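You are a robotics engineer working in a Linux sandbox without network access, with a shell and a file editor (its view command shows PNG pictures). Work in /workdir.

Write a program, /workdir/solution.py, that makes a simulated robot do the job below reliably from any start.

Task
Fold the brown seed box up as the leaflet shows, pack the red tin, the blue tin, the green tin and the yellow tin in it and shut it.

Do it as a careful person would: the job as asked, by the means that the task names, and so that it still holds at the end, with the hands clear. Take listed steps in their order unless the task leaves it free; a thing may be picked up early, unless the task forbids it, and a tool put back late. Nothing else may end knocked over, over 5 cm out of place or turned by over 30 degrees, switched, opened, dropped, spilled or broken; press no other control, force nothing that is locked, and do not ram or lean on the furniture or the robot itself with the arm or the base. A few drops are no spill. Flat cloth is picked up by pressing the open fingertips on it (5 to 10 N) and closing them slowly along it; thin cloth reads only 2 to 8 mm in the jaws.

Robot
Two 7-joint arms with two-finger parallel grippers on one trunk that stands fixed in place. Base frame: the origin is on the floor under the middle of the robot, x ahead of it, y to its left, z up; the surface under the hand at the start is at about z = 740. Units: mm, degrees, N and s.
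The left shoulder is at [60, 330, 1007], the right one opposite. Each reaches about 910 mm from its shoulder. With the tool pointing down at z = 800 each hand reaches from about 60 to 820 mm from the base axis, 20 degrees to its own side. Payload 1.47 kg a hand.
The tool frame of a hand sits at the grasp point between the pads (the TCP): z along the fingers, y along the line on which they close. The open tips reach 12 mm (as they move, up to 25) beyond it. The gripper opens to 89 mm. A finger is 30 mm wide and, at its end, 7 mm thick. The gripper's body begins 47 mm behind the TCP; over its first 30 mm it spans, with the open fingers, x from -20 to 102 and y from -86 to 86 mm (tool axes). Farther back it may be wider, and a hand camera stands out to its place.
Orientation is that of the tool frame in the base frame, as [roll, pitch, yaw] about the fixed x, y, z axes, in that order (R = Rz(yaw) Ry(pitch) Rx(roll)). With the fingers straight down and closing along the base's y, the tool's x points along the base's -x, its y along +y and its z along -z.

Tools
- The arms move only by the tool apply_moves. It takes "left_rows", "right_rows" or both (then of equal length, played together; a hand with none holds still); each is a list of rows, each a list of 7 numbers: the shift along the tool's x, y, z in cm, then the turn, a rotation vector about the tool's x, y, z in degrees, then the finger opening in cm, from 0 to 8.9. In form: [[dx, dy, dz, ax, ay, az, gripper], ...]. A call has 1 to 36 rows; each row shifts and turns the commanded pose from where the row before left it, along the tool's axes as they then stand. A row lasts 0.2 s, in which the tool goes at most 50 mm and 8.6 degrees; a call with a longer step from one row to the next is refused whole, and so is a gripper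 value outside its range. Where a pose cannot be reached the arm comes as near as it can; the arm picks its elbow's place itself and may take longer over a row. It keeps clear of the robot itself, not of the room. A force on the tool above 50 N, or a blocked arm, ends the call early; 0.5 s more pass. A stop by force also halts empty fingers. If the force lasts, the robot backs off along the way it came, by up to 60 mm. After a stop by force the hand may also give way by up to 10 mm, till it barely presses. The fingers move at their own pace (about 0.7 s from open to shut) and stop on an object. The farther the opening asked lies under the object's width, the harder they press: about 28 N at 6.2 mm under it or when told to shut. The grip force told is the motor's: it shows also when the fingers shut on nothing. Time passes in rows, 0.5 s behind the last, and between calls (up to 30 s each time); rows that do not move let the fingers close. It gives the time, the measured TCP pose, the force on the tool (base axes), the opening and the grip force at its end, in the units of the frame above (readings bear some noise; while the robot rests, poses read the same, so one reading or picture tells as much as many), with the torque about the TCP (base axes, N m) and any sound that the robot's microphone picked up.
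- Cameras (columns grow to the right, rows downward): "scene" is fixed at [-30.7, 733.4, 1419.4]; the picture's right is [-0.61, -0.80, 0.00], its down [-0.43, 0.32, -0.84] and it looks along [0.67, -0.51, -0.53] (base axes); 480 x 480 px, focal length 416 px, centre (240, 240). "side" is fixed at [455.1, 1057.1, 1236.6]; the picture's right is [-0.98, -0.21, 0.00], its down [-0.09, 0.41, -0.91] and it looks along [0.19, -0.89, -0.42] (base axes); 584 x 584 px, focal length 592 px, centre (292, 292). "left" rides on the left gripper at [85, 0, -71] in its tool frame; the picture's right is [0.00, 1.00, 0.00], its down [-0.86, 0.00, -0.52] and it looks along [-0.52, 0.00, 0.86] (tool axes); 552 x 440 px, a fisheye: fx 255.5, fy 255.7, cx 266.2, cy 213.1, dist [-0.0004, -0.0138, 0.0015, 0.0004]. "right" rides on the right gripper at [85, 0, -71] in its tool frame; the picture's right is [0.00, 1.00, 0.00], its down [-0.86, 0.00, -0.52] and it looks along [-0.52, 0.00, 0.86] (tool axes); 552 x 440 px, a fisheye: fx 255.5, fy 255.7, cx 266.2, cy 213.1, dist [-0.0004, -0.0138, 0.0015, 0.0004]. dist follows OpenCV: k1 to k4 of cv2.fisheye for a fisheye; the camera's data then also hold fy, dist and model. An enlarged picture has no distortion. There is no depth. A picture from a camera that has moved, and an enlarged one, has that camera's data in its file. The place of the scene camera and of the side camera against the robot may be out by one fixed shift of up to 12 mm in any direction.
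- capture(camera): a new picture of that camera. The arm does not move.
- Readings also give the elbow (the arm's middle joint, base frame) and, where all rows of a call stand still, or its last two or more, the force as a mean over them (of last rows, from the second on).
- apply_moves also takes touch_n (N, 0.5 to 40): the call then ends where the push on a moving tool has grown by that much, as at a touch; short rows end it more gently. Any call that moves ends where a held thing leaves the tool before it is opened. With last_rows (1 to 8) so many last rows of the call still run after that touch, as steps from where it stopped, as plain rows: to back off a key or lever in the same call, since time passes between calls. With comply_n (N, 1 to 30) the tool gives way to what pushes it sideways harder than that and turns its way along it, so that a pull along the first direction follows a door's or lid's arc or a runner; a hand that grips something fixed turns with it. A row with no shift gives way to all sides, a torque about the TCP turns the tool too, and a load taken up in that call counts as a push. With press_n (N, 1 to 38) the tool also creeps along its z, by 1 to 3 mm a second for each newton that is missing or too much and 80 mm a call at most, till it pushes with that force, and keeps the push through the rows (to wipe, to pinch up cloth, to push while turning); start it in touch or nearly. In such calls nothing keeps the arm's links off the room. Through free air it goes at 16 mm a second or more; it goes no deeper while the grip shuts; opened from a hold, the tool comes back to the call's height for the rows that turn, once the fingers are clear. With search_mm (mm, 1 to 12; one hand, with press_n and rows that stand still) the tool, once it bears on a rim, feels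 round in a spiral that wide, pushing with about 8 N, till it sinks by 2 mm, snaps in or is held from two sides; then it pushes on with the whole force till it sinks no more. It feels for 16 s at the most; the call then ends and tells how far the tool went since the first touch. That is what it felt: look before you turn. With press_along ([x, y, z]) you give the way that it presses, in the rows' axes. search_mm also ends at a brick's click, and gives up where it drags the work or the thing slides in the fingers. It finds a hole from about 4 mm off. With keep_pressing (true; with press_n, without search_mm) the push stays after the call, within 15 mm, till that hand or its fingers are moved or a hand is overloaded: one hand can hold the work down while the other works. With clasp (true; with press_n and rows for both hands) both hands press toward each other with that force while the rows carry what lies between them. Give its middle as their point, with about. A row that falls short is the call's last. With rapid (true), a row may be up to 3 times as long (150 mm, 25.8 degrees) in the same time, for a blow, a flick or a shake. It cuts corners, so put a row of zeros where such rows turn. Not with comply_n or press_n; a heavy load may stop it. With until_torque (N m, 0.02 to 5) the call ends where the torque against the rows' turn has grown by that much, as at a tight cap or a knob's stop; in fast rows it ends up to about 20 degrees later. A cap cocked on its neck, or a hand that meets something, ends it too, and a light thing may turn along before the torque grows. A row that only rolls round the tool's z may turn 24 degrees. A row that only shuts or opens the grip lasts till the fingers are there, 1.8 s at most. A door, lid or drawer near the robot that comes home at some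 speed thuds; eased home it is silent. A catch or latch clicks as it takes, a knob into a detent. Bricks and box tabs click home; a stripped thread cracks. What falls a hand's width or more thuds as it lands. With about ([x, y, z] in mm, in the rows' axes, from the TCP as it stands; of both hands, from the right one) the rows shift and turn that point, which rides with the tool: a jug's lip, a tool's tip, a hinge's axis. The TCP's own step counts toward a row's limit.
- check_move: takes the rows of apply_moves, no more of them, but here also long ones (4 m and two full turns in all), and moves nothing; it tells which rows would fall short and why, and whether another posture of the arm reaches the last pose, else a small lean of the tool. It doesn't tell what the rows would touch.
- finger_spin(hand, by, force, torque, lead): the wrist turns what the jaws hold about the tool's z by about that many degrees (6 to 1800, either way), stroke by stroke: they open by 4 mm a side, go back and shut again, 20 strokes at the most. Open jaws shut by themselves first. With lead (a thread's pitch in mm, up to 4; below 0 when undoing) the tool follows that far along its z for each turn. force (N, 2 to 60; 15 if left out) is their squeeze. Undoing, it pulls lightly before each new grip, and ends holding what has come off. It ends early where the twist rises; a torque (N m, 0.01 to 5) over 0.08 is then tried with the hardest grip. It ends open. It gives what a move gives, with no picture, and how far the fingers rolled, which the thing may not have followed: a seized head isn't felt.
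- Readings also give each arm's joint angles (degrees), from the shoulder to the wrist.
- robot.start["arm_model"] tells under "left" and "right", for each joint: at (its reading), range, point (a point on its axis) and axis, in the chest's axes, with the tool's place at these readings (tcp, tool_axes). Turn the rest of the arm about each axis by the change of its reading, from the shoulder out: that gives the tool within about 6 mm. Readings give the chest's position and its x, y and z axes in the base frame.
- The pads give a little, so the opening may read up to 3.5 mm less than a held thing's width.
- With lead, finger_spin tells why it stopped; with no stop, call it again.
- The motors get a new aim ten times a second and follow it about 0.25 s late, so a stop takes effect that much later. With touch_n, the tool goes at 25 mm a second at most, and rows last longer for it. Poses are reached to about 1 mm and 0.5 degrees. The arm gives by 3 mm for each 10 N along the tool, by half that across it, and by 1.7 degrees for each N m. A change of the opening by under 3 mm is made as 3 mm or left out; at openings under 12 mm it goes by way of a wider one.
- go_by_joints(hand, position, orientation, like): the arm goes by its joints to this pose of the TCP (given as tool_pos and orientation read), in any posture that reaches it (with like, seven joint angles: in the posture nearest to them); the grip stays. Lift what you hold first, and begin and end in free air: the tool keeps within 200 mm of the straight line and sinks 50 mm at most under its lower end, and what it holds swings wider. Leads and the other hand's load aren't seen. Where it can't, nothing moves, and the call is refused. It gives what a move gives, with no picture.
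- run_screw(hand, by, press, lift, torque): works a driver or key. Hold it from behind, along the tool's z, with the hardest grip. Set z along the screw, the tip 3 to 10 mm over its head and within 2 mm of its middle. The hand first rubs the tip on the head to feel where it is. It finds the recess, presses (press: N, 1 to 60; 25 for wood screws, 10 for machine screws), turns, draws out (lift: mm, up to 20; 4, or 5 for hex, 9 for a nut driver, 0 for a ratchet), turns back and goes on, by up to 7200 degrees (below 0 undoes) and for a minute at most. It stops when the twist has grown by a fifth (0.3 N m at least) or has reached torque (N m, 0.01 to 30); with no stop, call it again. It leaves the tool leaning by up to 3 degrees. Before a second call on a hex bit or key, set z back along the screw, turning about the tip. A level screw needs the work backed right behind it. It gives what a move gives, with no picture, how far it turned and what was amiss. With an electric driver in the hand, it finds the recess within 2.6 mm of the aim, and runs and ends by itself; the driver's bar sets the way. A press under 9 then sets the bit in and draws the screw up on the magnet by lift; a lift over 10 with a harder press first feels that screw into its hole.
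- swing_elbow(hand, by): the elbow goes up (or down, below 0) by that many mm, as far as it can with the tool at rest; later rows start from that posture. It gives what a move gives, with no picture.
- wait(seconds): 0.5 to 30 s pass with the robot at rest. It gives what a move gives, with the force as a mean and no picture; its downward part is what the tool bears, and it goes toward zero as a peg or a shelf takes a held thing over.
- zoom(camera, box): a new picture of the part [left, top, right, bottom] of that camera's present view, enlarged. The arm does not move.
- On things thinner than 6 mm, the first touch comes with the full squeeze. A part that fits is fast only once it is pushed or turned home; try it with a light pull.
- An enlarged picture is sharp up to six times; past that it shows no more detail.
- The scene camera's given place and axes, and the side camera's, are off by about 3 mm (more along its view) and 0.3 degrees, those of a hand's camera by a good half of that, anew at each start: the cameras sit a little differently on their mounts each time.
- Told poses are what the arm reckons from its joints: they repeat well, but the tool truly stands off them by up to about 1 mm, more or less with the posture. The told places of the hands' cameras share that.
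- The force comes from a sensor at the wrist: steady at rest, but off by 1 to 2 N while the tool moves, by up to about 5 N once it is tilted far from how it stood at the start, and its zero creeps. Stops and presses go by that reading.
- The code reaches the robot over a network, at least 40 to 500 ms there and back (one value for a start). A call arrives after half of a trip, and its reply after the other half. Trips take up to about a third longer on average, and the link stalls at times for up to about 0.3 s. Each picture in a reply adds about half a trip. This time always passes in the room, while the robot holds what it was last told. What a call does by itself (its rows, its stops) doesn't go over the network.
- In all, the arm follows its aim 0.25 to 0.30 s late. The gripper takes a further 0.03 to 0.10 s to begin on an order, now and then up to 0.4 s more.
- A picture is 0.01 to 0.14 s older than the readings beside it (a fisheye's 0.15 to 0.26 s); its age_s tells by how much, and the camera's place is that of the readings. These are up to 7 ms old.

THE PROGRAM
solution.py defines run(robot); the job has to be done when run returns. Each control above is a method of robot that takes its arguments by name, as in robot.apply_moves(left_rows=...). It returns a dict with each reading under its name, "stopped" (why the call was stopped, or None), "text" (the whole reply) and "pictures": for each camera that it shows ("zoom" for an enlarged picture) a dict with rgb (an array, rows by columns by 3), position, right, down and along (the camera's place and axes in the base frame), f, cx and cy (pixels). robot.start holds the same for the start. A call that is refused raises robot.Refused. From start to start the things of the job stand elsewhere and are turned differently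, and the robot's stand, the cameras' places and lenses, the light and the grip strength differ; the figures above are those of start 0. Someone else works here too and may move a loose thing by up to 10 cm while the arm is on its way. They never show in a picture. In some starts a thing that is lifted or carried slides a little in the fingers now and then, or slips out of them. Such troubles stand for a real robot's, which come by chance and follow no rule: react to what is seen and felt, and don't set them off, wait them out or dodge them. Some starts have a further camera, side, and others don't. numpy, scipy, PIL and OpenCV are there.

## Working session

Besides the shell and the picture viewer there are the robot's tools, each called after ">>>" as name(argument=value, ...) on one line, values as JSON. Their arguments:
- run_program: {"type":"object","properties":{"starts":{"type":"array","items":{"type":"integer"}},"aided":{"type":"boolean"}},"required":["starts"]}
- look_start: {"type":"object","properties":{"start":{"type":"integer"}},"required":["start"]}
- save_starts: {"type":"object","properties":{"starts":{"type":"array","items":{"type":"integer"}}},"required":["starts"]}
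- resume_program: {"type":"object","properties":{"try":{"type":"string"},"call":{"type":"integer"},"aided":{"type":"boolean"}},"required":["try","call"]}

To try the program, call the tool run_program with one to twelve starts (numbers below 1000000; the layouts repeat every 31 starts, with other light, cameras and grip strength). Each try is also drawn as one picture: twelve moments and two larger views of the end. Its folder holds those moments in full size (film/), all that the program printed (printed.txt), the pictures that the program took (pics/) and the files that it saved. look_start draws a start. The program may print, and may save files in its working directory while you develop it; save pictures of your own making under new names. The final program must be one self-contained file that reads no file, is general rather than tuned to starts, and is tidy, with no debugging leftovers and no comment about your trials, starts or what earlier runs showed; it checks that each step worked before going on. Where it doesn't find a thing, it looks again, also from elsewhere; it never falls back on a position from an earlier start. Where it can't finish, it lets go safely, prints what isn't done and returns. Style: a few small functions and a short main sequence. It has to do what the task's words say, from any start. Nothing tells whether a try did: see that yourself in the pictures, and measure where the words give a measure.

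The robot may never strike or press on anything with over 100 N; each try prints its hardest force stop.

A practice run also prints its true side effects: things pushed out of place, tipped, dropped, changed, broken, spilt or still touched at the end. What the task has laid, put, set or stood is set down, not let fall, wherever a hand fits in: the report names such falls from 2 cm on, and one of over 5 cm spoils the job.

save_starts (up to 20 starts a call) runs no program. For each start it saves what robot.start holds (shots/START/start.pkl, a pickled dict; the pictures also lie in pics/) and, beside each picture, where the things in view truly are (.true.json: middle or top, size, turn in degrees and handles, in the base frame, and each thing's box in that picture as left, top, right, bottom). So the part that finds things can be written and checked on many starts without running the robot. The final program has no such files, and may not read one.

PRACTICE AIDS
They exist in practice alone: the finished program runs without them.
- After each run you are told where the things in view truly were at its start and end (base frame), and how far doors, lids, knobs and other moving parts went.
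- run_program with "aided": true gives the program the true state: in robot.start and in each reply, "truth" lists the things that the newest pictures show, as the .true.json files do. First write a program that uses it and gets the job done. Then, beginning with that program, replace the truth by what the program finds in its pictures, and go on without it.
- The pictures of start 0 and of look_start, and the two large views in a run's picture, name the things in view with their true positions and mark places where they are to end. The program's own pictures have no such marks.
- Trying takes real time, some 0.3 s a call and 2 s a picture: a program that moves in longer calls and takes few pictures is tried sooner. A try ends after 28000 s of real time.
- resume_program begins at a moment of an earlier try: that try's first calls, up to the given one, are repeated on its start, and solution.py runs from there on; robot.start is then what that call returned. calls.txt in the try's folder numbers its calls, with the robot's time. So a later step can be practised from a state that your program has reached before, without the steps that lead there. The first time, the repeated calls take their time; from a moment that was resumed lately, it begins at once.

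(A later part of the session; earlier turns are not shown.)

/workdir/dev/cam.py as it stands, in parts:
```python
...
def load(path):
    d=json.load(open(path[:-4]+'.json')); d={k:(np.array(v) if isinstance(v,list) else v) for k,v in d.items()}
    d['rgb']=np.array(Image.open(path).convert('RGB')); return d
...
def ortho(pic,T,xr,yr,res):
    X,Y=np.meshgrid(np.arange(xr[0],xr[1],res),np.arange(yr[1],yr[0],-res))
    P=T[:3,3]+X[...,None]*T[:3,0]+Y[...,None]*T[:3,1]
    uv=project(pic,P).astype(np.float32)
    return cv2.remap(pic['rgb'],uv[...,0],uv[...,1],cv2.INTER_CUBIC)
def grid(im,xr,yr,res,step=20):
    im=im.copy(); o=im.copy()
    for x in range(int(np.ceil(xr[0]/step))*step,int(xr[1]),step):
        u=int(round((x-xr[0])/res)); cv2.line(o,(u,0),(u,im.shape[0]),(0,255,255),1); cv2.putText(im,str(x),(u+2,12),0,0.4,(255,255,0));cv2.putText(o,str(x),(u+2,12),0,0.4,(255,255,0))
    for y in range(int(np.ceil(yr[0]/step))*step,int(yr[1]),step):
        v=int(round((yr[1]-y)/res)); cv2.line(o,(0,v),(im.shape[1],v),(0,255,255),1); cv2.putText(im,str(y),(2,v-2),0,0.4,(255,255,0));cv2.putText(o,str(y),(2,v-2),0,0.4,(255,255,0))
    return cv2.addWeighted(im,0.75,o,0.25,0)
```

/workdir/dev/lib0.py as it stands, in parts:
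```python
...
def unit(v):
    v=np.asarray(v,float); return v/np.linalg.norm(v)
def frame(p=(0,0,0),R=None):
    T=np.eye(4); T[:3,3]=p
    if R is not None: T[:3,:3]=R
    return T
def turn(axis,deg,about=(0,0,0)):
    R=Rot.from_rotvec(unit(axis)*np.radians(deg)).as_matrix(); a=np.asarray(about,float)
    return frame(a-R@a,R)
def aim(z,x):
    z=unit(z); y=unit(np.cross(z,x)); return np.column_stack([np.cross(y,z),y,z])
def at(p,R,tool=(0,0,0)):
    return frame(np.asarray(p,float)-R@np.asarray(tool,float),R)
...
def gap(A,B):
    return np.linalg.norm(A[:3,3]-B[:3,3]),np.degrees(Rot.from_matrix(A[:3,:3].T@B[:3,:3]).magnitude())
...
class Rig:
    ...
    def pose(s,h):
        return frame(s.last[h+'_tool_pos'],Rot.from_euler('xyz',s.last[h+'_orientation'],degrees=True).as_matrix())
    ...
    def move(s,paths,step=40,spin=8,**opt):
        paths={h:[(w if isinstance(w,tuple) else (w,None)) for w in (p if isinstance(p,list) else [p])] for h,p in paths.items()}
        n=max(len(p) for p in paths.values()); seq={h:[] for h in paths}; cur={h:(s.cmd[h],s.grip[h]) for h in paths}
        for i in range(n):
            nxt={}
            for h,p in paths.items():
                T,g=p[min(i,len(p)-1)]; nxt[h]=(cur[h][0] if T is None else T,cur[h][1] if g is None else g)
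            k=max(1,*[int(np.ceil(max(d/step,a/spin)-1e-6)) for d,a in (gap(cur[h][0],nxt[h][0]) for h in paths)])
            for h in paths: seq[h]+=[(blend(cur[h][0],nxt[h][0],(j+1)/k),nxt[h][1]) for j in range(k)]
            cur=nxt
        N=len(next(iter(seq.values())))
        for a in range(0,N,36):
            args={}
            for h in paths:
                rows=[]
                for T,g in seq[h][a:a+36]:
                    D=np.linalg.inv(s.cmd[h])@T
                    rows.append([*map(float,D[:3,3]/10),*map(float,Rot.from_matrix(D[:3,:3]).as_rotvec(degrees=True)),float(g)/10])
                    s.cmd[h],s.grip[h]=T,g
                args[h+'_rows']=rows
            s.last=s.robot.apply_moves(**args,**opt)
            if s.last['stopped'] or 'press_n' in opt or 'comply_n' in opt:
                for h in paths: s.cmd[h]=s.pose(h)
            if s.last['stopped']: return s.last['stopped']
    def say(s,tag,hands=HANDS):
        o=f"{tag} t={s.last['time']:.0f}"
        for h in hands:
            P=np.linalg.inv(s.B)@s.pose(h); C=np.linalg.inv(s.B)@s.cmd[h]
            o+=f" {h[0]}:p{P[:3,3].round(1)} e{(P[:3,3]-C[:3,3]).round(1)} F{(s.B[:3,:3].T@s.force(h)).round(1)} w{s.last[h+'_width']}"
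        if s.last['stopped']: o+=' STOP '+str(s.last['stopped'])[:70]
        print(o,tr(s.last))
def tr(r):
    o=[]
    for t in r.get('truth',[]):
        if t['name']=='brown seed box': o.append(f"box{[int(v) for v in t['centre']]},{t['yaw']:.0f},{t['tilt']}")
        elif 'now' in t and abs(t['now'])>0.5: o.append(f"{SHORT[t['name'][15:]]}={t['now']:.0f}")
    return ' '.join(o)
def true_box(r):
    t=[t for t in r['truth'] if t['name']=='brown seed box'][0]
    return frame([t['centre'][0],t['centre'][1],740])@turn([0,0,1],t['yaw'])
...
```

>>> resume_program(try="005_start3", call=12, aided=true)

```text
start 3: the program ran to its end; ended at 78 s after 52 calls; force stops 0; side effects: none; picture: runs/006_start3/film.png
truly, at the start (base frame, mm): brown seed box middle [503.0, 223.0, 741.0], turned 4.0 degrees; tin middle [447.0, -123.0, 758.0], turned -89.0 degrees; brown seed box inside top [503.0, 225.0, 743.0], turned 4.0 degrees; tin middle [466.0, -205.0, 758.0], turned -80.0 degrees; tin middle [529.0, -104.0, 758.0], turned -71.0 degrees; tin middle [548.0, -186.0, 758.0], turned -62.0 degrees; brown seed box left side middle [400.0, 216.0, 741.0], turned to 0.0 degrees (shut 90.0, open 0.0); brown seed box left front ear middle [407.0, 116.0, 741.0], turned to -0.0 degrees (shut 90.0, open 0.0); brown seed box front wall middle [510.0, 125.0, 741.0], turned to -0.0 degrees (shut 90.0, open 0.0); brown seed box left back ear middle [393.0, 313.0, 741.0], turned to 0.0 degrees (shut 90.0, open 0.0); brown seed box wall top middle [512.0, 101.0, 741.0], turned to -0.0 degrees (shut 90.0, open 0.0); brown seed box inner wall middle [514.0, 76.0, 741.0], turned to 0.0 degrees (shut 90.0, open 0.0); brown seed box back wall middle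 [495.0, 321.0, 741.0], turned to -0.0 degrees (shut 90.0, open 0.0); tin board middle [498.0, -154.0, 745.0], turned -77.0 degrees; brown seed box right side middle [606.0, 231.0, 741.0], turned to 0.0 degrees (shut 90.0, open 0.0); brown seed box right front ear middle [613.0, 131.0, 741.0], turned to -0.0 degrees (shut 90.0, open 0.0)
truly, at the end (base frame, mm): brown seed box middle [511.0, 222.0, 742.0], turned 4.0 degrees; tin middle [447.0, -123.0, 758.0], turned -89.0 degrees; brown seed box inside top [511.0, 224.0, 743.0], turned 4.0 degrees; tin middle [466.0, -205.0, 758.0], turned -80.0 degrees; tin middle [529.0, -104.0, 758.0], turned -71.0 degrees; tin middle [548.0, -186.0, 758.0], turned -62.0 degrees; tin board middle [498.0, -154.0, 745.0], turned -77.0 degrees; brown seed box right side middle [613.0, 230.0, 742.0], turned to 0.0 degrees (shut 90.0, open 0.0); brown seed box right front ear middle [621.0, 130.0, 742.0], turned to 0.0 degrees (shut 90.0, open 0.0); brown seed box right back ear middle [606.0, 327.0, 742.0], turned to 0.0 degrees (shut 90.0, open 0.0); brown seed box inner wall middle [522.0, 75.0, 742.0], turned to -0.0 degrees (shut 90.0, open 0.0); brown seed box wall top middle [520.0, 99.0, 742.0], turned to -0.0 degrees (shut 90.0, open 0.0); brown seed box front wall middle [518.0, 124.0, 742.0], turned to 0.0 degrees (shut 90.0, open 0.0); leaflet middle [844.0, 503.0, 873.0], turned -103.0 degrees; brown seed box left front ear middle [416.0, 114.0, 742.0], turned to 0.0 degrees (shut 90.0, open 0.0); brown seed box right lid wing middle [589.0, 423.0, 742.0], turned to 0.0 degrees (shut 90.0, open 0.0)
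truly, parts that move: brown seed box left side turns from 90 (shut) to 0 (open) degrees: 0 at the start, 0 to 0 on the way, 0 at the end; brown seed box left front ear turns from 90 (shut) to 0 (open) degrees: -0 at the start, -0 to -0 on the way, 0 at the end; brown seed box front wall turns from 90 (shut) to 0 (open) degrees: -0 at the start, -0 to -0 on the way, 0 at the end; brown seed box left back ear turns from 90 (shut) to 0 (open) degrees: 0 at the start, 0 to 0 on the way, 0 at the end; brown seed box wall top turns from 90 (shut) to 0 (open) degrees: -0 at the start, -0 to -0 on the way, -0 at the end; brown seed box inner wall turns from 90 (shut) to 0 (open) degrees: 0 at the start, 0 to 0 on the way, -0 at the end; brown seed box back wall turns from 90 (shut) to 0 (open) degrees: -0 at the start, -0 to -0 on the way, -0 at the end; brown seed box right side turns from 90 (shut) to 0 (open) degrees: 0 at the start, 0 to 0 on the way, 0 at the end
w t=18 l:p[430.5  60.1 859.8] e[ 0.5  0.1 -0.2] F[-0.2  0.3  0.3] w88.9 box[503, 223, 741],4,0
w t=20 l:p[430.4  60.1 859.8] e[ 0.4  0.1 -0.2] F[-0.1  0.3  0.3] w40.3 box[503, 223, 741],4,0
w t=22 l:p[430.4  60.2 859.8] e[ 0.4  0.2 -0.2] F[-0.2  0.3  0.2] w0.0 box[503, 223, 741],4,0
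0 0.0 764.1 [-0.3  0.6  1.9]
10 9.9 764.9 [-0.1  0.5  2.2]
20 20.1 765.1 [0.1 0.2 2.3]
30 30.0 764.9 [-0.1  0.5  2.3]
45 44.8 763.3 [-0.2  0.5  2.2]
60 60.0 761.0 [ 0.  -0.1  2.1]
75 75.2 757.0 [-0.4  0.1  2.1]
89 88.9 752.1 [-0.3  0.   2.1]
card 767.1 [-0.5  0.4  2.2]
press t=71 l:p[500.4 199.9 767. ] e[0.  0.  2.8] F[-2.1  1.6  6.8] w0.0 box[503, 223, 741],4,0
slide t=73 l:p[508.9 198.6 767.4] e[-1.5 -1.3  3.2] F[-2.9  0.9  5.9] w0.0 box[510, 222, 741],4,0
right hand would fall short: row 18, 19, 20, 21, 22 (row 18: the arm would meet the other arm; short by 7.0 mm and 0.0 degrees; no clear posture reaches the last pose from here; it does with the tool turned by [21.0, 21.0, 0.0] degrees about the base axes) ['stopped', 'text', 'right hand would fall short', 'truth', 'pictures']
th: 0.0
right_gripper_force: 23.3
right_joint angles: [57.9, 19.9, -35.9, 126.4, 18.8, 38.6, -171.1]
right_elbow: [159.9, -228.0, 1268.0]
left joints allow a turn about the tool's z of: [10.0, -330.0]
chest position: [-0.1, 0.2, 1007.0]
chest axes: [[1.0, 0.0, 0.0], [0.0, 1.0, 0.0], [0.0, 0.0, 1.0]] None
```

```bash
cd /workdir; ls runs/006_start3/pics | grep png | tr '\n' ' '; python3 - <<'E'
import sys,glob; sys.path.insert(0,'dev')
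from cam import *; from lib0 import frame,turn
fs=sorted(glob.glob('runs/006_start3/pics/*zoom.png'))[-5:]
T=frame([430.4,60,859.8],np.array([[1,0,0],[0,0,1],[0,-1,0]]).T)
def br(im): return (255*(im/255.)**0.5).astype(np.uint8)
a=[grid(br(ortho(load(f),T,(-100,100),(-40,110),0.33)),(-100,100),(-40,110),0.33) for f in fs[:3]]
b=[grid(br(ortho(load(f),T,(-150,150),(-40,240),0.5)),(-150,150),(-40,240),0.5) for f in fs[3:]]
a=np.hstack(a); b=np.hstack(b); b=np.pad(b,((0,0),(0,a.shape[1]-b.shape[1]),(0,0)))
Image.fromarray(np.vstack([a,b])).save('view/a.png')
E
```

```text
016_right.png 019_zoom.png 021_zoom.png 023_zoom.png 024_zoom.png 027_zoom.png 
```

View /workdir/view/a.png

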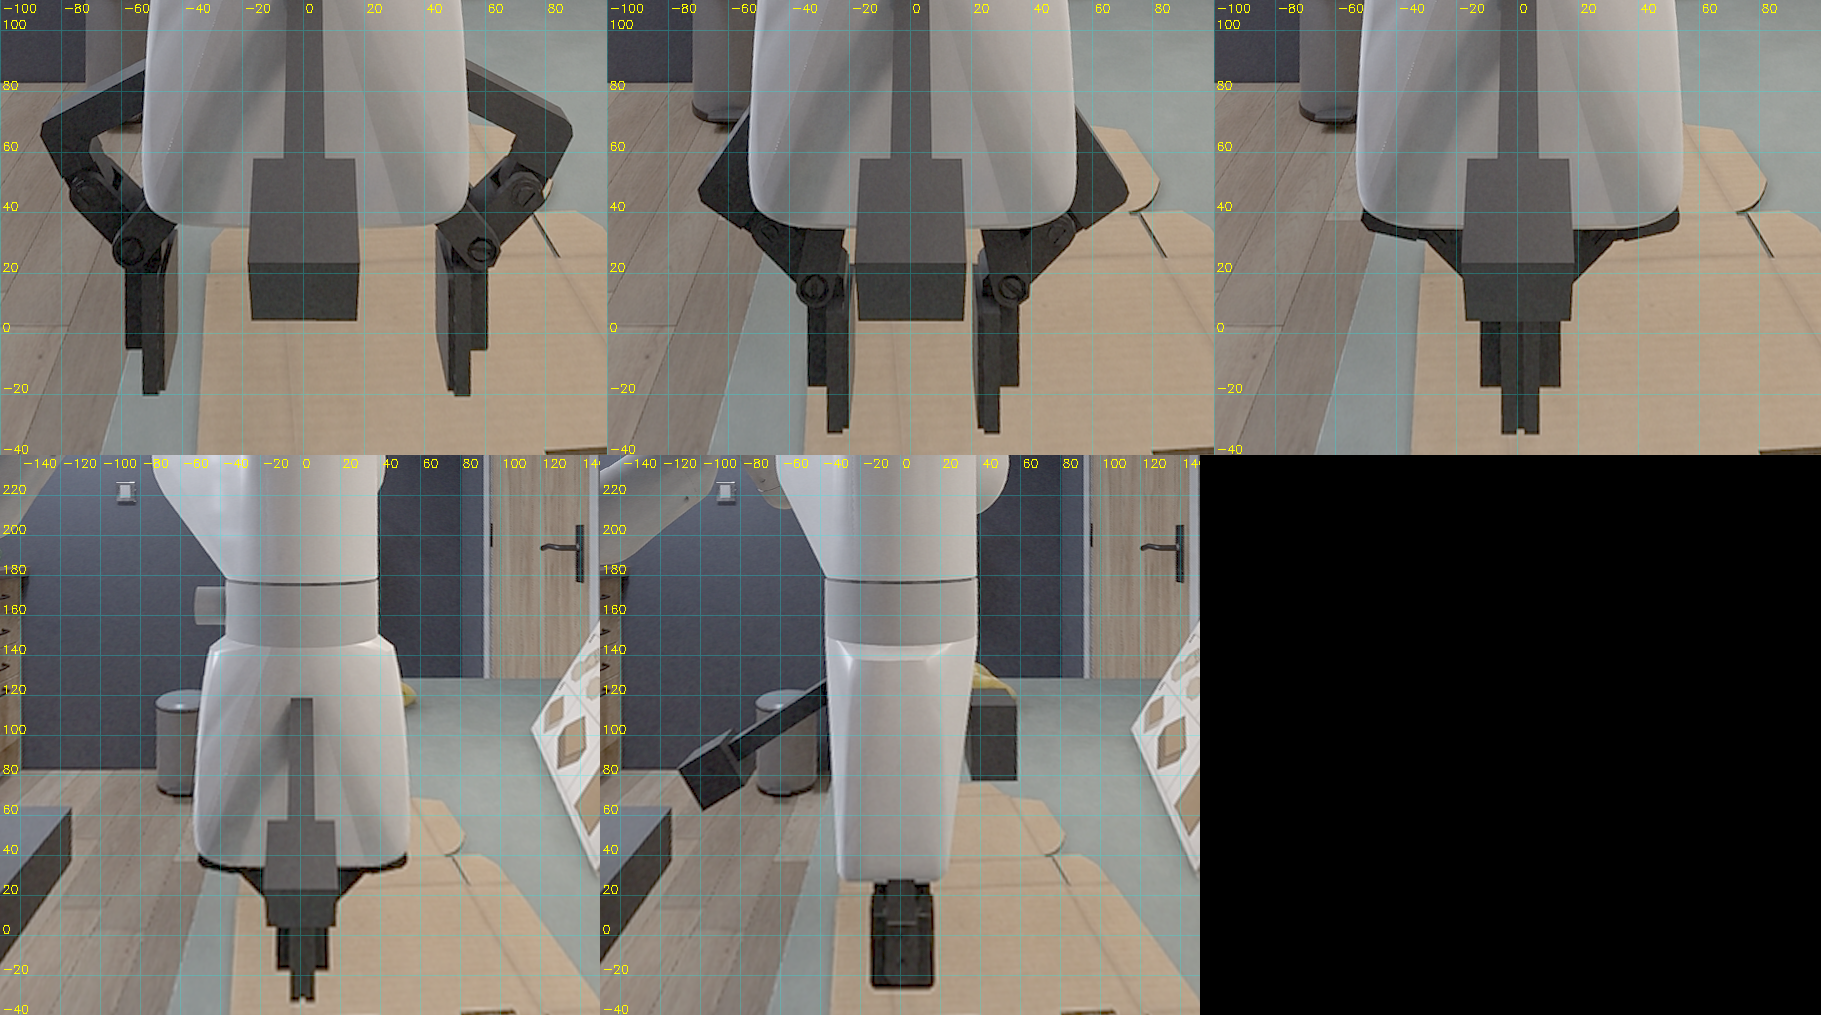

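```bash
cd /workdir
cat > dev/e1.py <<'E'
def run(robot):
    g=Rig(robot); B=g.B=true_box(robot.start)
    tip=[0,0,24.2]
    Rh=aim([0,0.45,-1],[0,-1,0])
    Rf=aim([0,0,-1],[0,1,0])   # tool y = +x box
    g.move({'right':(B@at([30,-40,60],Rh,tip),0),'left':(B@at([-140,40,100],Rf,tip),0)}); g.say('above')
    g.move({'right':B@at([30,-40,14],Rh,tip),'left':B@at([-135,40,5],Rf,tip)},step=20)
    g.move({'right':B@at([30,-40,0],Rh,tip)},step=1.5,touch_n=2)
    g.move({'right':frame([0,0,-6])@g.cmd['right']},step=2); g.say('hold',['right'])
    g.move({'left':B@at([-135,40,-3],Rf,tip)},step=1.5,touch_n=2); g.say('table',['left'])
    z=(np.linalg.inv(B)@g.pose('left'))[2,3]-24.2
    g.move({'left':B@at([-135,40,z+0.5],Rf,tip)})
    g.move({'left':B@at([-120,40,z+0.5],Rf,tip)},step=1,touch_n=3); g.say('edge',['left'])
    x=(np.linalg.inv(B)@g.pose('left'))[0,3]
    L=40.7-2.0
    for a in (0,5,10,20,30,45,60):
        c,s=np.cos(np.radians(a)),np.sin(np.radians(a))
        g.move({'left':[B@at([x+40.7-L*c-1.5*s,40,z+0.5+L*s*0.85],Rf,tip),None,None]},step=2); g.say(f'a{a}',['left'])
    P=np.linalg.inv(B)@g.cmd['left']
    g.move({'left':[B@frame([-25,0,0])@P,None,None]},step=5); g.say('free',['left'])
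    for xx in (-98,-92,-84,-76):
        g.move({'left':[B@at([xx,40,30],Rf,tip),None,None]},step=4); g.say(f'x{xx}',['left'])
        g.move({'left':[B@at([-125,40,30],Rf,tip),None,None]},step=8); g.say('free',['left'])
    g.last=robot.wait(seconds=10); g.say('wait')
E
cat dev/lib0.py dev/e1.py > solution.py
```

```text
(no output)
```

>>> run_program(starts=[3], aided=true)

```text
start 3: the program ran to its end; ended at 64 s after 24 calls; force stops 0; side effects: none; picture: runs/007_start3/film.png
truly, at the start (base frame, mm): brown seed box middle [503.0, 223.0, 741.0], turned 4.0 degrees; tin middle [447.0, -123.0, 758.0], turned -89.0 degrees; brown seed box inside top [503.0, 225.0, 743.0], turned 4.0 degrees; tin middle [466.0, -205.0, 758.0], turned -80.0 degrees; tin middle [529.0, -104.0, 758.0], turned -71.0 degrees; tin middle [548.0, -186.0, 758.0], turned -62.0 degrees; brown seed box left side middle [400.0, 216.0, 741.0], turned to 0.0 degrees (shut 90.0, open 0.0); brown seed box left front ear middle [407.0, 116.0, 741.0], turned to -0.0 degrees (shut 90.0, open 0.0); brown seed box front wall middle [510.0, 125.0, 741.0], turned to -0.0 degrees (shut 90.0, open 0.0); brown seed box left back ear middle [393.0, 313.0, 741.0], turned to 0.0 degrees (shut 90.0, open 0.0); brown seed box wall top middle [512.0, 101.0, 741.0], turned to -0.0 degrees (shut 90.0, open 0.0); brown seed box inner wall middle [514.0, 76.0, 741.0], turned to 0.0 degrees (shut 90.0, open 0.0); brown seed box back wall middle [495.0, 321.0, 741.0], turned to -0.0 degrees (shut 90.0, open 0.0); tin board middle [498.0, -154.0, 745.0], turned -77.0 degrees; brown seed box right side middle [606.0, 231.0, 741.0], turned to 0.0 degrees (shut 90.0, open 0.0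); brown seed box right front ear middle [613.0, 131.0, 741.0], turned to -0.0 degrees (shut 90.0, open 0.0)
truly, at the end (base frame, mm): brown seed box middle [503.0, 223.0, 741.0], turned 4.0 degrees; tin middle [447.0, -123.0, 758.0], turned -89.0 degrees; brown seed box inside top [503.0, 225.0, 743.0], turned 4.0 degrees; tin middle [466.0, -205.0, 758.0], turned -80.0 degrees; tin middle [529.0, -104.0, 758.0], turned -71.0 degrees; tin middle [548.0, -186.0, 758.0], turned -62.0 degrees; brown seed box front wall middle [510.0, 125.0, 741.0], turned to -0.0 degrees (shut 90.0, open 0.0); brown seed box wall top middle [512.0, 101.0, 741.0], turned to -0.0 degrees (shut 90.0, open 0.0); brown seed box inner wall middle [514.0, 76.0, 741.0], turned to 0.0 degrees (shut 90.0, open 0.0); brown seed box left front ear middle [407.0, 116.0, 741.0], turned to -0.0 degrees (shut 90.0, open 0.0); brown seed box right front ear middle [613.0, 131.0, 741.0], turned to -0.0 degrees (shut 90.0, open 0.0); brown seed box left side middle [400.0, 216.0, 741.0], turned to 0.0 degrees (shut 90.0, open 0.0); brown seed box right side middle [606.0, 231.0, 741.0], turned to 0.0 degrees (shut 90.0, open 0.0); brown seed box left back ear middle [393.0, 313.0, 741.0], turned to 0.0 degrees (shut 90.0, open 0.0); brown seed box back wall middle [495.0, 321.0, 741.0], turned to -0.0 degrees (shut 90.0, open 0.0); brown seed box left lid wing middle [395.0, 410.0, 741.0], turned to 0.0 degrees (shut 90.0, open 0.0)
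truly, parts that move: brown seed box left side turns from 90 (shut) to 0 (open) degrees: 0 at the start, 0 to 0 on the way, 0 at the end; brown seed box left front ear turns from 90 (shut) to 0 (open) degrees: -0 at the start, -0 to -0 on the way, -0 at the end; brown seed box front wall turns from 90 (shut) to 0 (open) degrees: -0 at the start, -0 to -0 on the way, -0 at the end; brown seed box left back ear turns from 90 (shut) to 0 (open) degrees: 0 at the start, 0 to 0 on the way, 0 at the end; brown seed box wall top turns from 90 (shut) to 0 (open) degrees: -0 at the start, -0 to -0 on the way, -0 at the end; brown seed box inner wall turns from 90 (shut) to 0 (open) degrees: 0 at the start, 0 to 0 on the way, 0 at the end; brown seed box back wall turns from 90 (shut) to 0 (open) degrees: -0 at the start, -0 to -0 on the way, -0 at the end; brown seed box right side turns from 90 (shut) to 0 (open) degrees: 0 at the start, 0 to 0 on the way, 0 at the end
above t=4 l:p[-131.3   29.4  154.2] e[  8.7 -10.6  30. ] F[-0.1  0.1  0. ] w0.0 r:p[  -4.9 -106.2  132.1] e[-34.9 -56.3  50. ] F[ 0.3 -0.4  0. ] w0.0 box[503, 223, 741],4,0
hold t=10 r:p[  -7.1 -108.5   92.7] e[-37.1 -58.5  76.6] F[ 0.4 -0.1  0.3] w0.0 box[503, 223, 741],4,0
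table t=12 l:p[-131.9   28.   125. ] e[  3.1 -12.  103.8] F[0.4 0.4 0.1] w0.0 box[503, 223, 741],4,0
edge t=17 l:p[-115.8   32.   228.9] e[  4.2  -8.  103.4] F[ 0.2  0.1 -0.2] w0.0 box[503, 223, 741],4,0
a0 t=19 l:p[-109.6   33.9  229. ] e[  4.2  -6.1 103.5] F[-0.1  0.1 -0.1] w0.0 box[503, 223, 741],4,0
a5 t=20 l:p[-109.8   33.8  231.9] e[  3.9  -6.2 103.5] F[ 0.1  0.2 -0.2] w0.0 box[503, 223, 741],4,0
a10 t=22 l:p[-110.    33.8  234.1] e[  3.4  -6.2 102.9] F[0.3 0.2 0.1] w0.0 box[503, 223, 741],4,0
a20 t=23 l:p[-108.1   34.1  240.2] e[  3.8  -5.9 103.4] F[-0.1 -0.1 -0.1] w0.0 box[503, 223, 741],4,0
a30 t=25 l:p[-105.6   34.4  245.4] e[  3.8  -5.6 103.5] F[-0.2  0.2 -0.1] w0.0 box[503, 223, 741],4,0
a45 t=27 l:p[-99.4  36.  252.2] e[  4.   -4.  103.4] F[-0.4 -0.2 -0.1] w0.0 box[503, 223, 741],4,0
a60 t=29 l:p[-92.1  37.7 257.5] e[  3.6  -2.3 103.5] F[-0.1  0.2 -0.2] w0.0 box[503, 223, 741],4,0
free t=31 l:p[-116.1   32.7  257.1] e[  4.6  -7.3 103.1] F[ 0.1 -0.1  0. ] w0.0 box[503, 223, 741],4,0
x-98 t=36 l:p[-98.9  36.  178.4] e[ -0.9  -4.  124.2] F[0.  0.2 0.1] w0.0 box[503, 223, 741],4,0
free t=38 l:p[-125.3   29.1  178. ] e[ -0.3 -10.9 123.8] F[ 0.2 -0.1  0.2] w0.0 box[503, 223, 741],4,0
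x-92 t=40 l:p[-95.   35.8 179.1] e[ -3.   -4.2 124.9] F[ 0.3  0.3 -0.1] w0.0 box[503, 223, 741],4,0
free t=42 l:p[-125.1   29.3  177.9] e[ -0.1 -10.7 123.7] F[ 0.1  0.2 -0.1] w0.0 box[503, 223, 741],4,0
x-84 t=45 l:p[-94.8  35.3 179.5] e[-10.8  -4.7 125.3] F[-0.2  0.1  0.2] w0.0 box[503, 223, 741],4,0
free t=47 l:p[-134.3   26.1  179.5] e[ -9.3 -13.9 125.3] F[0.2 0.1 0. ] w0.0 box[503, 223, 741],4,0
x-76 t=50 l:p[-91.   35.7 180.1] e[-15.   -4.3 125.9] F[-0.3  0.2 -0.1] w0.0 box[503, 223, 741],4,0
free t=53 l:p[-138.2   23.8  180.1] e[-13.2 -16.2 125.9] F[ 0.2 -0.   0. ] w0.0 box[503, 223, 741],4,0
wait t=64 l:p[-138.2   23.8  180.1] e[-13.2 -16.2 125.9] F[ 0.1 -0.  -0.1] w0.0 r:p[  -7.4 -108.3   92. ] e[-37.4 -58.4  75.9] F[0.4 0.1 0.3] w0.0 box[503, 223, 741],4,0
```

View /workdir/runs/007_start3/film.png

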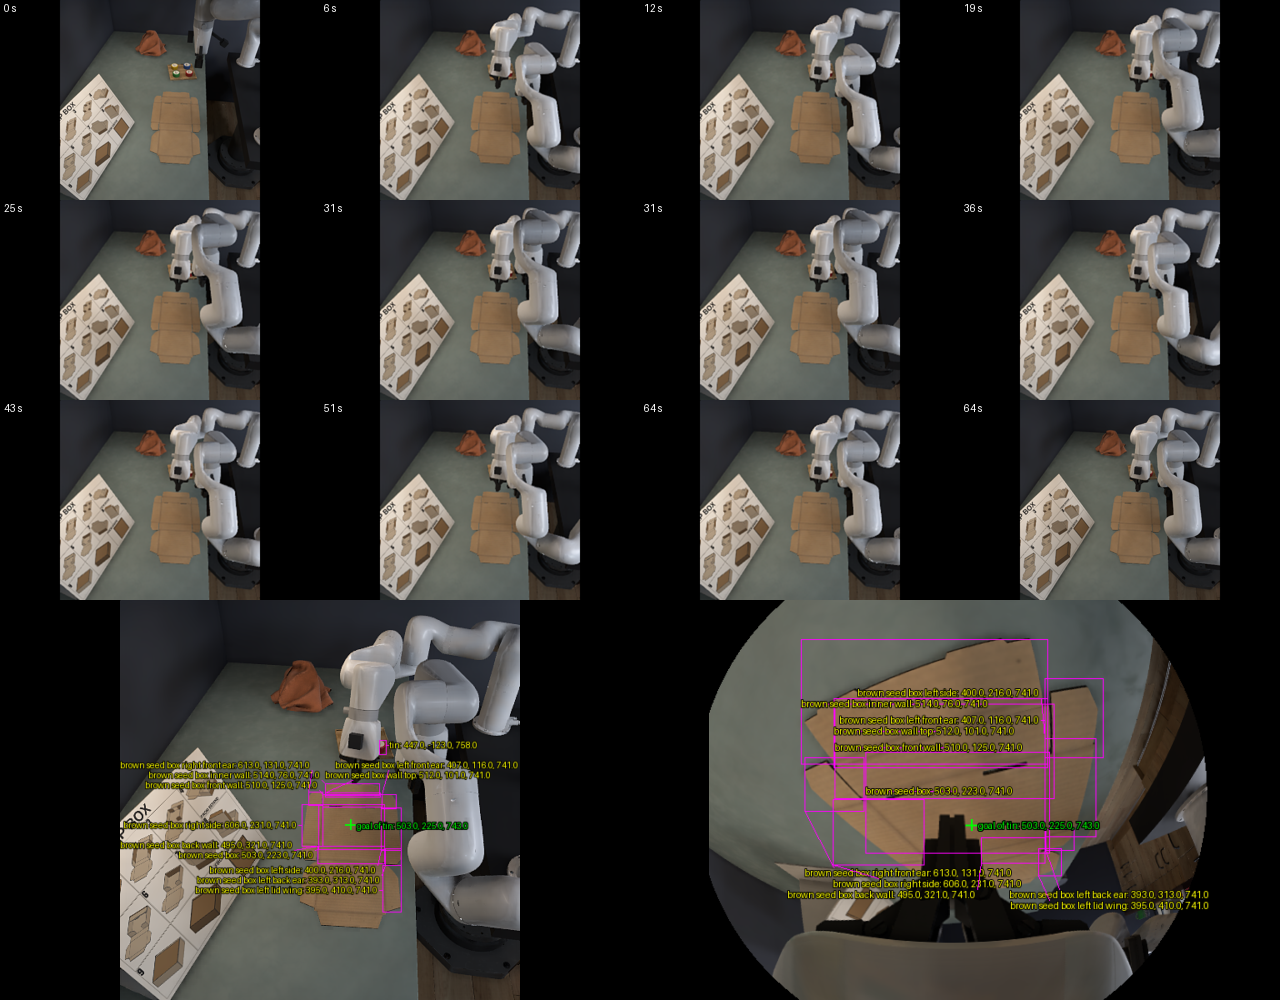

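```bash
cd /workdir && python3 - <<'E'
s=open('dev/lib0.py').read()
s=s.replace("""            if s.last['stopped']: return s.last['stopped']
""","""            if s.last['stopped']: return s.last['stopped']
            extra=s.last['text'].split('chest axes')[1].split('\\n')[1:]
            if extra: print('   >>',extra)
            for h in paths:
                d,a=gap(s.cmd[h],s.pose(h))
                if d>15 or a>6: print(s.last['text']); raise RuntimeError(f'short {h} {d} {a}')
    def travel(s,goals,**kw):
        paths={}
        for h,w in goals.items():
            T,g=w if isinstance(w,tuple) else (w,None)
            (s0,t0),(s1,t1)=split(h,s.cmd[h]),split(h,T)
            paths[h]=[(frame(s.cmd[h][:3,3]*(1-u)+T[:3,3]*u,join(h,s0+(s1-s0)*u,t0+(t1-t0)*u)),g) for u in np.linspace(0,1,5)[1:]]
        return s.move(paths,**kw)
""")
s=s.replace("SHORT=","""NEUTRAL={'left':-30,'right':40}
DOWN=np.diag([1.,-1,-1])
def join(h,swing,twist):
    return Rot.from_rotvec(swing).as_matrix()@turn([0,0,1],twist+NEUTRAL[h])[:3,:3]@DOWN
def split(h,T):
    z=T[:3,2]; ax=np.cross([0,0,-1],z); n=np.linalg.norm(ax)
    swing=ax/max(n,1e-9)*np.arctan2(n,-z[2])
    x=Rot.from_rotvec(-swing).apply(T[:3,0])
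    return swing,(np.degrees(np.arctan2(x[1],x[0]))-NEUTRAL[h]+180)%360-180
SHORT=""",1)
open('dev/lib0.py','w').write(s)
s=open('dev/e1.py').read()
s=s.replace("Rh=aim([0,0.45,-1],[0,-1,0])","Rh=aim([0,0.45,-1],[1,0,0])").replace("Rf=aim([0,0,-1],[0,1,0])","Rf=aim([0,0,-1],[0,-1,0])").replace("g.move({'right':(B@at([30,-40,60]","g.travel({'right':(B@at([30,-40,60]")
open('dev/e1.py','w').write(s)
E
cat dev/lib0.py dev/e1.py > solution.py
```

```text
(no output)
```

>>> run_program(starts=[3], aided=true)

```text
start 3: the program ran to its end; ended at 60 s after 24 calls; force stops 0; side effects: swap box is still touched; picture: runs/008_start3/film.png
truly, at the start (base frame, mm): brown seed box middle [503.0, 223.0, 741.0], turned 4.0 degrees; tin middle [447.0, -123.0, 758.0], turned -89.0 degrees; brown seed box inside top [503.0, 225.0, 743.0], turned 4.0 degrees; tin middle [466.0, -205.0, 758.0], turned -80.0 degrees; tin middle [529.0, -104.0, 758.0], turned -71.0 degrees; tin middle [548.0, -186.0, 758.0], turned -62.0 degrees; brown seed box left side middle [400.0, 216.0, 741.0], turned to 0.0 degrees (shut 90.0, open 0.0); brown seed box left front ear middle [407.0, 116.0, 741.0], turned to -0.0 degrees (shut 90.0, open 0.0); brown seed box front wall middle [510.0, 125.0, 741.0], turned to -0.0 degrees (shut 90.0, open 0.0); brown seed box left back ear middle [393.0, 313.0, 741.0], turned to 0.0 degrees (shut 90.0, open 0.0); brown seed box wall top middle [512.0, 101.0, 741.0], turned to -0.0 degrees (shut 90.0, open 0.0); brown seed box inner wall middle [514.0, 76.0, 741.0], turned to 0.0 degrees (shut 90.0, open 0.0); brown seed box back wall middle [495.0, 321.0, 741.0], turned to -0.0 degrees (shut 90.0, open 0.0); tin board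 middle [498.0, -154.0, 745.0], turned -77.0 degrees; brown seed box right side middle [606.0, 231.0, 741.0], turned to 0.0 degrees (shut 90.0, open 0.0); brown seed box right front ear middle [613.0, 131.0, 741.0], turned to -0.0 degrees (shut 90.0, open 0.0)
truly, at the end (base frame, mm): brown seed box middle [503.0, 224.0, 742.0], turned 4.0 degrees; tin middle [447.0, -123.0, 758.0], turned -89.0 degrees; brown seed box inside top [503.0, 225.0, 743.0], turned 4.0 degrees; tin middle [466.0, -205.0, 758.0], turned -80.0 degrees; tin middle [529.0, -104.0, 758.0], turned -71.0 degrees; tin middle [548.0, -186.0, 758.0], turned -62.0 degrees; brown seed box front wall middle [511.0, 126.0, 742.0], turned to 0.0 degrees (shut 90.0, open 0.0); brown seed box left side middle [400.0, 216.0, 741.0], turned to -0.0 degrees (shut 90.0, open 0.0); brown seed box left back ear middle [393.0, 313.0, 742.0], turned to 0.0 degrees (shut 90.0, open 0.0); brown seed box wall top middle [512.0, 101.0, 742.0], turned to -0.0 degrees (shut 90.0, open 0.0); brown seed box right front ear middle [613.0, 131.0, 742.0], turned to 0.0 degrees (shut 90.0, open 0.0); brown seed box right side middle [606.0, 231.0, 742.0], turned to 0.0 degrees (shut 90.0, open 0.0); brown seed box inner wall middle [514.0, 76.0, 742.0], turned to -0.0 degrees (shut 90.0, open 0.0); brown seed box left front ear middle [408.0, 116.0, 742.0], turned to 0.0 degrees (shut 90.0, open 0.0); brown seed box back wall middle [496.0, 322.0, 741.0], turned to -0.0 degrees (shut 90.0, open 0.0); brown seed box left lid wing middle [396.0, 410.0, 741.0], turned to 0.0 degrees (shut 90.0, open 0.0)
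truly, parts that move: brown seed box left side turns from 90 (shut) to 0 (open) degrees: 0 at the start, 0 to 0 on the way, -0 at the end; brown seed box left front ear turns from 90 (shut) to 0 (open) degrees: -0 at the start, -0 to -0 on the way, 0 at the end; brown seed box front wall turns from 90 (shut) to 0 (open) degrees: -0 at the start, -0 to -0 on the way, 0 at the end; brown seed box left back ear turns from 90 (shut) to 0 (open) degrees: 0 at the start, 0 to 0 on the way, 0 at the end; brown seed box wall top turns from 90 (shut) to 0 (open) degrees: -0 at the start, -0 to -0 on the way, -0 at the end; brown seed box inner wall turns from 90 (shut) to 0 (open) degrees: 0 at the start, 0 to 0 on the way, -0 at the end; brown seed box back wall turns from 90 (shut) to 0 (open) degrees: -0 at the start, -0 to -0 on the way, -0 at the end; brown seed box right side turns from 90 (shut) to 0 (open) degrees: 0 at the start, 0 to 0 on the way, 0 at the end
above t=6 l:p[-140.    40.1  124.1] e[-0.   0.1 -0.1] F[0.4 0.2 0.4] w0.0 r:p[ 30.3 -50.8  81.9] e[ 0.3 -0.9 -0.2] F[ 0.4 -0.1  0. ] w0.0 box[503, 223, 741],4,0
hold t=11 r:p[ 30.9 -49.9  26.7] e[0.1 0.3 5.5] F[-0.4 -0.6  6.1] w0.0 box[503, 224, 741],4,0
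table t=12 l:p[-135.4   39.5   24.5] e[0. 0. 0.] F[0.4 0.3 0.1] w0.0 STOP stopped in row 5 (left hand): the force on the tool changed by as much box[503, 224, 741],4,0
edge t=15 l:p[-132.1   40.1   24.6] e[0. 0. 0.] F[0.  0.2 0.2] w0.0 STOP stopped in row 5 (left hand): the force on the tool changed by as much box[503, 224, 741],4,0
a0 t=16 l:p[-130.6   40.2   25.5] e[-0.5  0.2  0.5] F[-0.1  0.3  0.4] w0.0 box[503, 224, 741],4,0
a5 t=18 l:p[-130.5   40.3   27.6] e[-0.4  0.3 -0.3] F[0.  0.1 0.1] w0.0 box[503, 224, 742],4,0
a10 t=19 l:p[-129.5   40.3   31.3] e[0.3 0.3 0.6] F[0.  0.2 0.2] w0.0 box[503, 224, 742],4,0
a20 t=21 l:p[-128.6   40.6   35.7] e[-0.3  0.6 -0.6] F[-0.3 -0.1 -0.1] w0.0 box[503, 224, 742],4,0
a30 t=22 l:p[-125.7   40.6   41.2] e[ 0.   0.6 -0.2] F[-0.1  0.2 -0.1] w0.0 box[503, 224, 742],4,0
a45 t=24 l:p[-119.8   40.1   48.2] e[ 0.1  0.1 -0.1] F[-0.2  0.1  0.1] w0.0 box[503, 224, 742],4,0
a60 t=26 l:p[-112.2   40.4   53.4] e[-0.1  0.4 -0.1] F[0.1 0.1 0. ] w0.0 box[503, 224, 742],4,0
free t=28 l:p[-136.7   40.3   53. ] e[ 0.4  0.3 -0.5] F[ 0.2 -0.2  0. ] w0.0 box[503, 224, 742],4,0
x-98 t=31 l:p[-97.8  40.3  54. ] e[ 0.2  0.3 -0.2] F[0.3 0.3 0. ] w0.0 box[503, 224, 742],4,0
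free t=33 l:p[-124.5   40.7   54.2] e[0.5 0.7 0. ] F[0.4 0.4 0.1] w0.0 box[503, 224, 742],4,0
x-92 t=36 l:p[-91.5  40.2  54.5] e[0.5 0.2 0.3] F[-0.1  0.2  0.2] w0.0 box[503, 224, 742],4,0
free t=38 l:p[-124.8   40.6   54.3] e[0.2 0.6 0.1] F[ 0.3 -0.  -0.2] w0.0 box[503, 224, 742],4,0
x-84 t=41 l:p[-84.2  40.4  54.3] e[-0.2  0.4  0.1] F[0.5 0.1 0. ] w0.0 box[503, 224, 742],4,0
free t=43 l:p[-124.9   39.8   54. ] e[ 0.1 -0.2 -0.2] F[ 0.1  0.1 -0.2] w0.0 box[503, 224, 742],4,0
x-76 t=47 l:p[-75.6  40.8  54.7] e[0.4 0.8 0.5] F[ 0.1 -0.   0. ] w0.0 box[503, 224, 741],4,0
free t=49 l:p[-124.4   40.2   54.1] e[ 0.6  0.2 -0.1] F[ 0.   0.1 -0.1] w0.0 box[503, 224, 742],4,0
wait t=60 l:p[-124.4   40.2   54.1] e[ 0.6  0.2 -0.1] F[ 0.1  0.1 -0.2] w0.0 r:p[ 30.9 -50.   27.5] e[0.1 0.2 6.3] F[ 0.6 -0.2  0.6] w0.0 box[503, 224, 742],4,0
```

```bash
cd /workdir && cat > dev/e1.py <<'E'
def run(robot):
    g=Rig(robot); B=g.B=true_box(robot.start)
    tip=[0,0,24.2]
    Rf=aim([0,0,-1],[0,-1,0])
    def along(h,v): return [float(a) for a in g.cmd[h][:3,:3].T@B[:3,:3]@unit(v)]
    g.move({'right':[None]*6},press_n=20,press_along=along('right',[0,0,-1]),keep_pressing=True); g.say('hold',['right'])
    g.move({'left':[None]*3},press_n=2); g.say('table')
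    z=(np.linalg.inv(B)@g.pose('left'))[2,3]-24.2
    g.move({'left':B@at([-133,40,z+1,],Rf,tip)}); g.say('up',['left'])
    g.move({'left':[None]*3},press_n=4,press_along=along('left',[1,0,0])); g.say('edge')
    for i in range(8):
        g.move({'left':frame([0,0,3])@g.cmd['left']},step=1,press_n=4,press_along=along('left',[1,0,0])); g.say('lift',['left'])
    P=np.linalg.inv(B)@g.cmd['left']
    g.move({'left':[B@at([-135,40,25],Rf,tip),None,None]},step=5); g.say('free')
E
cat dev/lib0.py dev/e1.py > solution.py
```

```text
(no output)
```

>>> resume_program(try="008_start3", call=2, aided=true)

```text
start 3: the program ran to its end; ended at 25 s after 13 calls; force stops 0; side effects: swap box is still touched; picture: runs/009_start3/film.png
truly, at the start (base frame, mm): brown seed box middle [503.0, 223.0, 741.0], turned 4.0 degrees; tin middle [447.0, -123.0, 758.0], turned -89.0 degrees; brown seed box inside top [503.0, 225.0, 743.0], turned 4.0 degrees; tin middle [466.0, -205.0, 758.0], turned -80.0 degrees; tin middle [529.0, -104.0, 758.0], turned -71.0 degrees; tin middle [548.0, -186.0, 758.0], turned -62.0 degrees; brown seed box left side middle [400.0, 216.0, 741.0], turned to 0.0 degrees (shut 90.0, open 0.0); brown seed box left front ear middle [407.0, 116.0, 741.0], turned to -0.0 degrees (shut 90.0, open 0.0); brown seed box front wall middle [510.0, 125.0, 741.0], turned to -0.0 degrees (shut 90.0, open 0.0); brown seed box left back ear middle [393.0, 313.0, 741.0], turned to 0.0 degrees (shut 90.0, open 0.0); brown seed box wall top middle [512.0, 101.0, 741.0], turned to -0.0 degrees (shut 90.0, open 0.0); brown seed box inner wall middle [514.0, 76.0, 741.0], turned to 0.0 degrees (shut 90.0, open 0.0); brown seed box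 back wall middle [495.0, 321.0, 741.0], turned to -0.0 degrees (shut 90.0, open 0.0); tin board middle [498.0, -154.0, 745.0], turned -77.0 degrees; brown seed box right side middle [606.0, 231.0, 741.0], turned to 0.0 degrees (shut 90.0, open 0.0); brown seed box right front ear middle [613.0, 131.0, 741.0], turned to -0.0 degrees (shut 90.0, open 0.0)
truly, at the end (base frame, mm): brown seed box middle [506.0, 226.0, 741.0], turned 4.0 degrees; tin middle [447.0, -123.0, 758.0], turned -89.0 degrees; brown seed box inside top [506.0, 228.0, 743.0], turned 4.0 degrees; tin middle [466.0, -205.0, 758.0], turned -80.0 degrees; tin middle [529.0, -104.0, 758.0], turned -71.0 degrees; tin middle [548.0, -186.0, 758.0], turned -62.0 degrees; brown seed box front wall middle [513.0, 128.0, 742.0], turned to 0.0 degrees (shut 90.0, open 0.0); brown seed box left side middle [403.0, 218.0, 742.0], turned to 0.0 degrees (shut 90.0, open 0.0); brown seed box wall top middle [515.0, 103.0, 742.0], turned to -0.0 degrees (shut 90.0, open 0.0); brown seed box left back ear middle [396.0, 316.0, 742.0], turned to 0.0 degrees (shut 90.0, open 0.0); brown seed box right front ear middle [616.0, 134.0, 742.0], turned to 0.0 degrees (shut 90.0, open 0.0); brown seed box right side middle [609.0, 234.0, 742.0], turned to 0.0 degrees (shut 90.0, open 0.0); brown seed box inner wall middle [517.0, 79.0, 742.0], turned to -0.0 degrees (shut 90.0, open 0.0); brown seed box left front ear middle [411.0, 118.0, 742.0], turned to 0.0 degrees (shut 90.0, open 0.0); brown seed box back wall middle [498.0, 324.0, 741.0], turned to 0.0 degrees (shut 90.0, open 0.0); brown seed box right back ear middle [601.0, 331.0, 742.0], turned to 0.0 degrees (shut 90.0, open 0.0)
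truly, parts that move: brown seed box left side turns from 90 (shut) to 0 (open) degrees: 0 at the start, 0 to 0 on the way, 0 at the end; brown seed box left front ear turns from 90 (shut) to 0 (open) degrees: -0 at the start, -0 to -0 on the way, 0 at the end; brown seed box front wall turns from 90 (shut) to 0 (open) degrees: -0 at the start, -0 to -0 on the way, 0 at the end; brown seed box left back ear turns from 90 (shut) to 0 (open) degrees: 0 at the start, 0 to 0 on the way, 0 at the end; brown seed box wall top turns from 90 (shut) to 0 (open) degrees: -0 at the start, -0 to -0 on the way, -0 at the end; brown seed box inner wall turns from 90 (shut) to 0 (open) degrees: 0 at the start, 0 to 0 on the way, -0 at the end; brown seed box back wall turns from 90 (shut) to 0 (open) degrees: -0 at the start, -0 to -0 on the way, 0 at the end; brown seed box right side turns from 90 (shut) to 0 (open) degrees: 0 at the start, 0 to 0 on the way, 0 at the end
hold t=9 r:p[ 32.8 -48.4  26. ] e[0. 0. 0.] F[-4.8 -4.9 18.5] w0.0 box[505, 226, 741],4,0
table t=10 l:p[-134.6   39.5   26.7] e[0. 0. 0.] F[ 0.4 -0.   0. ] w0.0 r:p[ 33.2 -48.1  25.9] e[ 0.4  0.3 -0.1] F[-5.7 -5.3 19.9] w0.0 box[505, 226, 741],4,0
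up t=11 l:p[-132.9   40.4   27.7] e[0.1 0.4 0. ] F[ 0.3  0.3 -0.2] w0.0 box[505, 226, 741],4,0
edge t=12 l:p[-128.4   40.5   27.6] e[0. 0. 0.] F[-0.1  0.6 -0.2] w0.0 r:p[ 33.2 -48.1  25.9] e[ 0.4  0.3 -0.1] F[-5.5 -5.2 19.8] w0.0 box[505, 226, 741],4,0
lift t=14 l:p[-122.7   40.3   31. ] e[0. 0. 0.] F[0.2 0.2 0.2] w0.0 box[505, 226, 741],4,0
lift t=15 l:p[-118.4   40.3   33.4] e[0. 0. 0.] F[-0.  -0.2  0.2] w0.0 box[505, 226, 741],4,0
lift t=16 l:p[-112.9   40.    37. ] e[0. 0. 0.] F[ 0.2 -0.2 -0.2] w0.0 box[506, 226, 741],4,0
lift t=17 l:p[-108.1   40.1   39.5] e[0. 0. 0.] F[0.  0.1 0. ] w0.0 box[506, 226, 741],4,0
lift t=18 l:p[-103.3   40.4   42.5] e[0. 0. 0.] F[-0.1 -0.1 -0.1] w0.0 box[506, 226, 741],4,0
lift t=20 l:p[-97.3  40.3  45.8] e[0. 0. 0.] F[ 0.1  0.3 -0.1] w0.0 box[506, 226, 741],4,0
lift t=21 l:p[-93.   40.5  48.2] e[0. 0. 0.] F[0.4 0.1 0.1] w0.0 box[506, 226, 741],4,0
lift t=22 l:p[-86.7  40.3  52. ] e[0. 0. 0.] F[-0.1  0.  -0.2] w0.0 box[506, 226, 741],4,0
free t=25 l:p[-134.8   39.9   48.5] e[ 0.2 -0.1 -0.7] F[ 0.1 -0.   0.1] w0.0 r:p[ 33.5 -47.7  25.7] e[ 0.6  0.7 -0.3] F[-4.6 -3.9 19.6] w0.0 box[506, 226, 741],4,0
```

```bash
cd /workdir && cat > dev/e1.py <<'E'
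def run(robot):
    g=Rig(robot); B=g.B=true_box(robot.start)
    tip=[0,0,24.2]
    Rf=aim([0,0,-1],[0,-1,0])
    def along(h,v): return [float(a) for a in g.cmd[h][:3,:3].T@B[:3,:3]@unit(v)]
    g.move({'left':[B@at([-133,40,1.0],Rf,tip),None]}); g.say('up',['left'])
    g.move({'left':[None]*8},press_n=4,press_along=along('left',[1,0,0])); g.say('edge')
    for i in range(8):
        g.move({'left':frame([0,0,3])@g.cmd['left']},step=1,press_n=4,press_along=along('left',[1,0,0])); g.say('lift',['left'])
    g.move({'left':[B@at([-135,40,25],Rf,tip),None,None]},step=5); g.say('free')
E
cat dev/lib0.py dev/e1.py > solution.py
```

```text
(no output)
```

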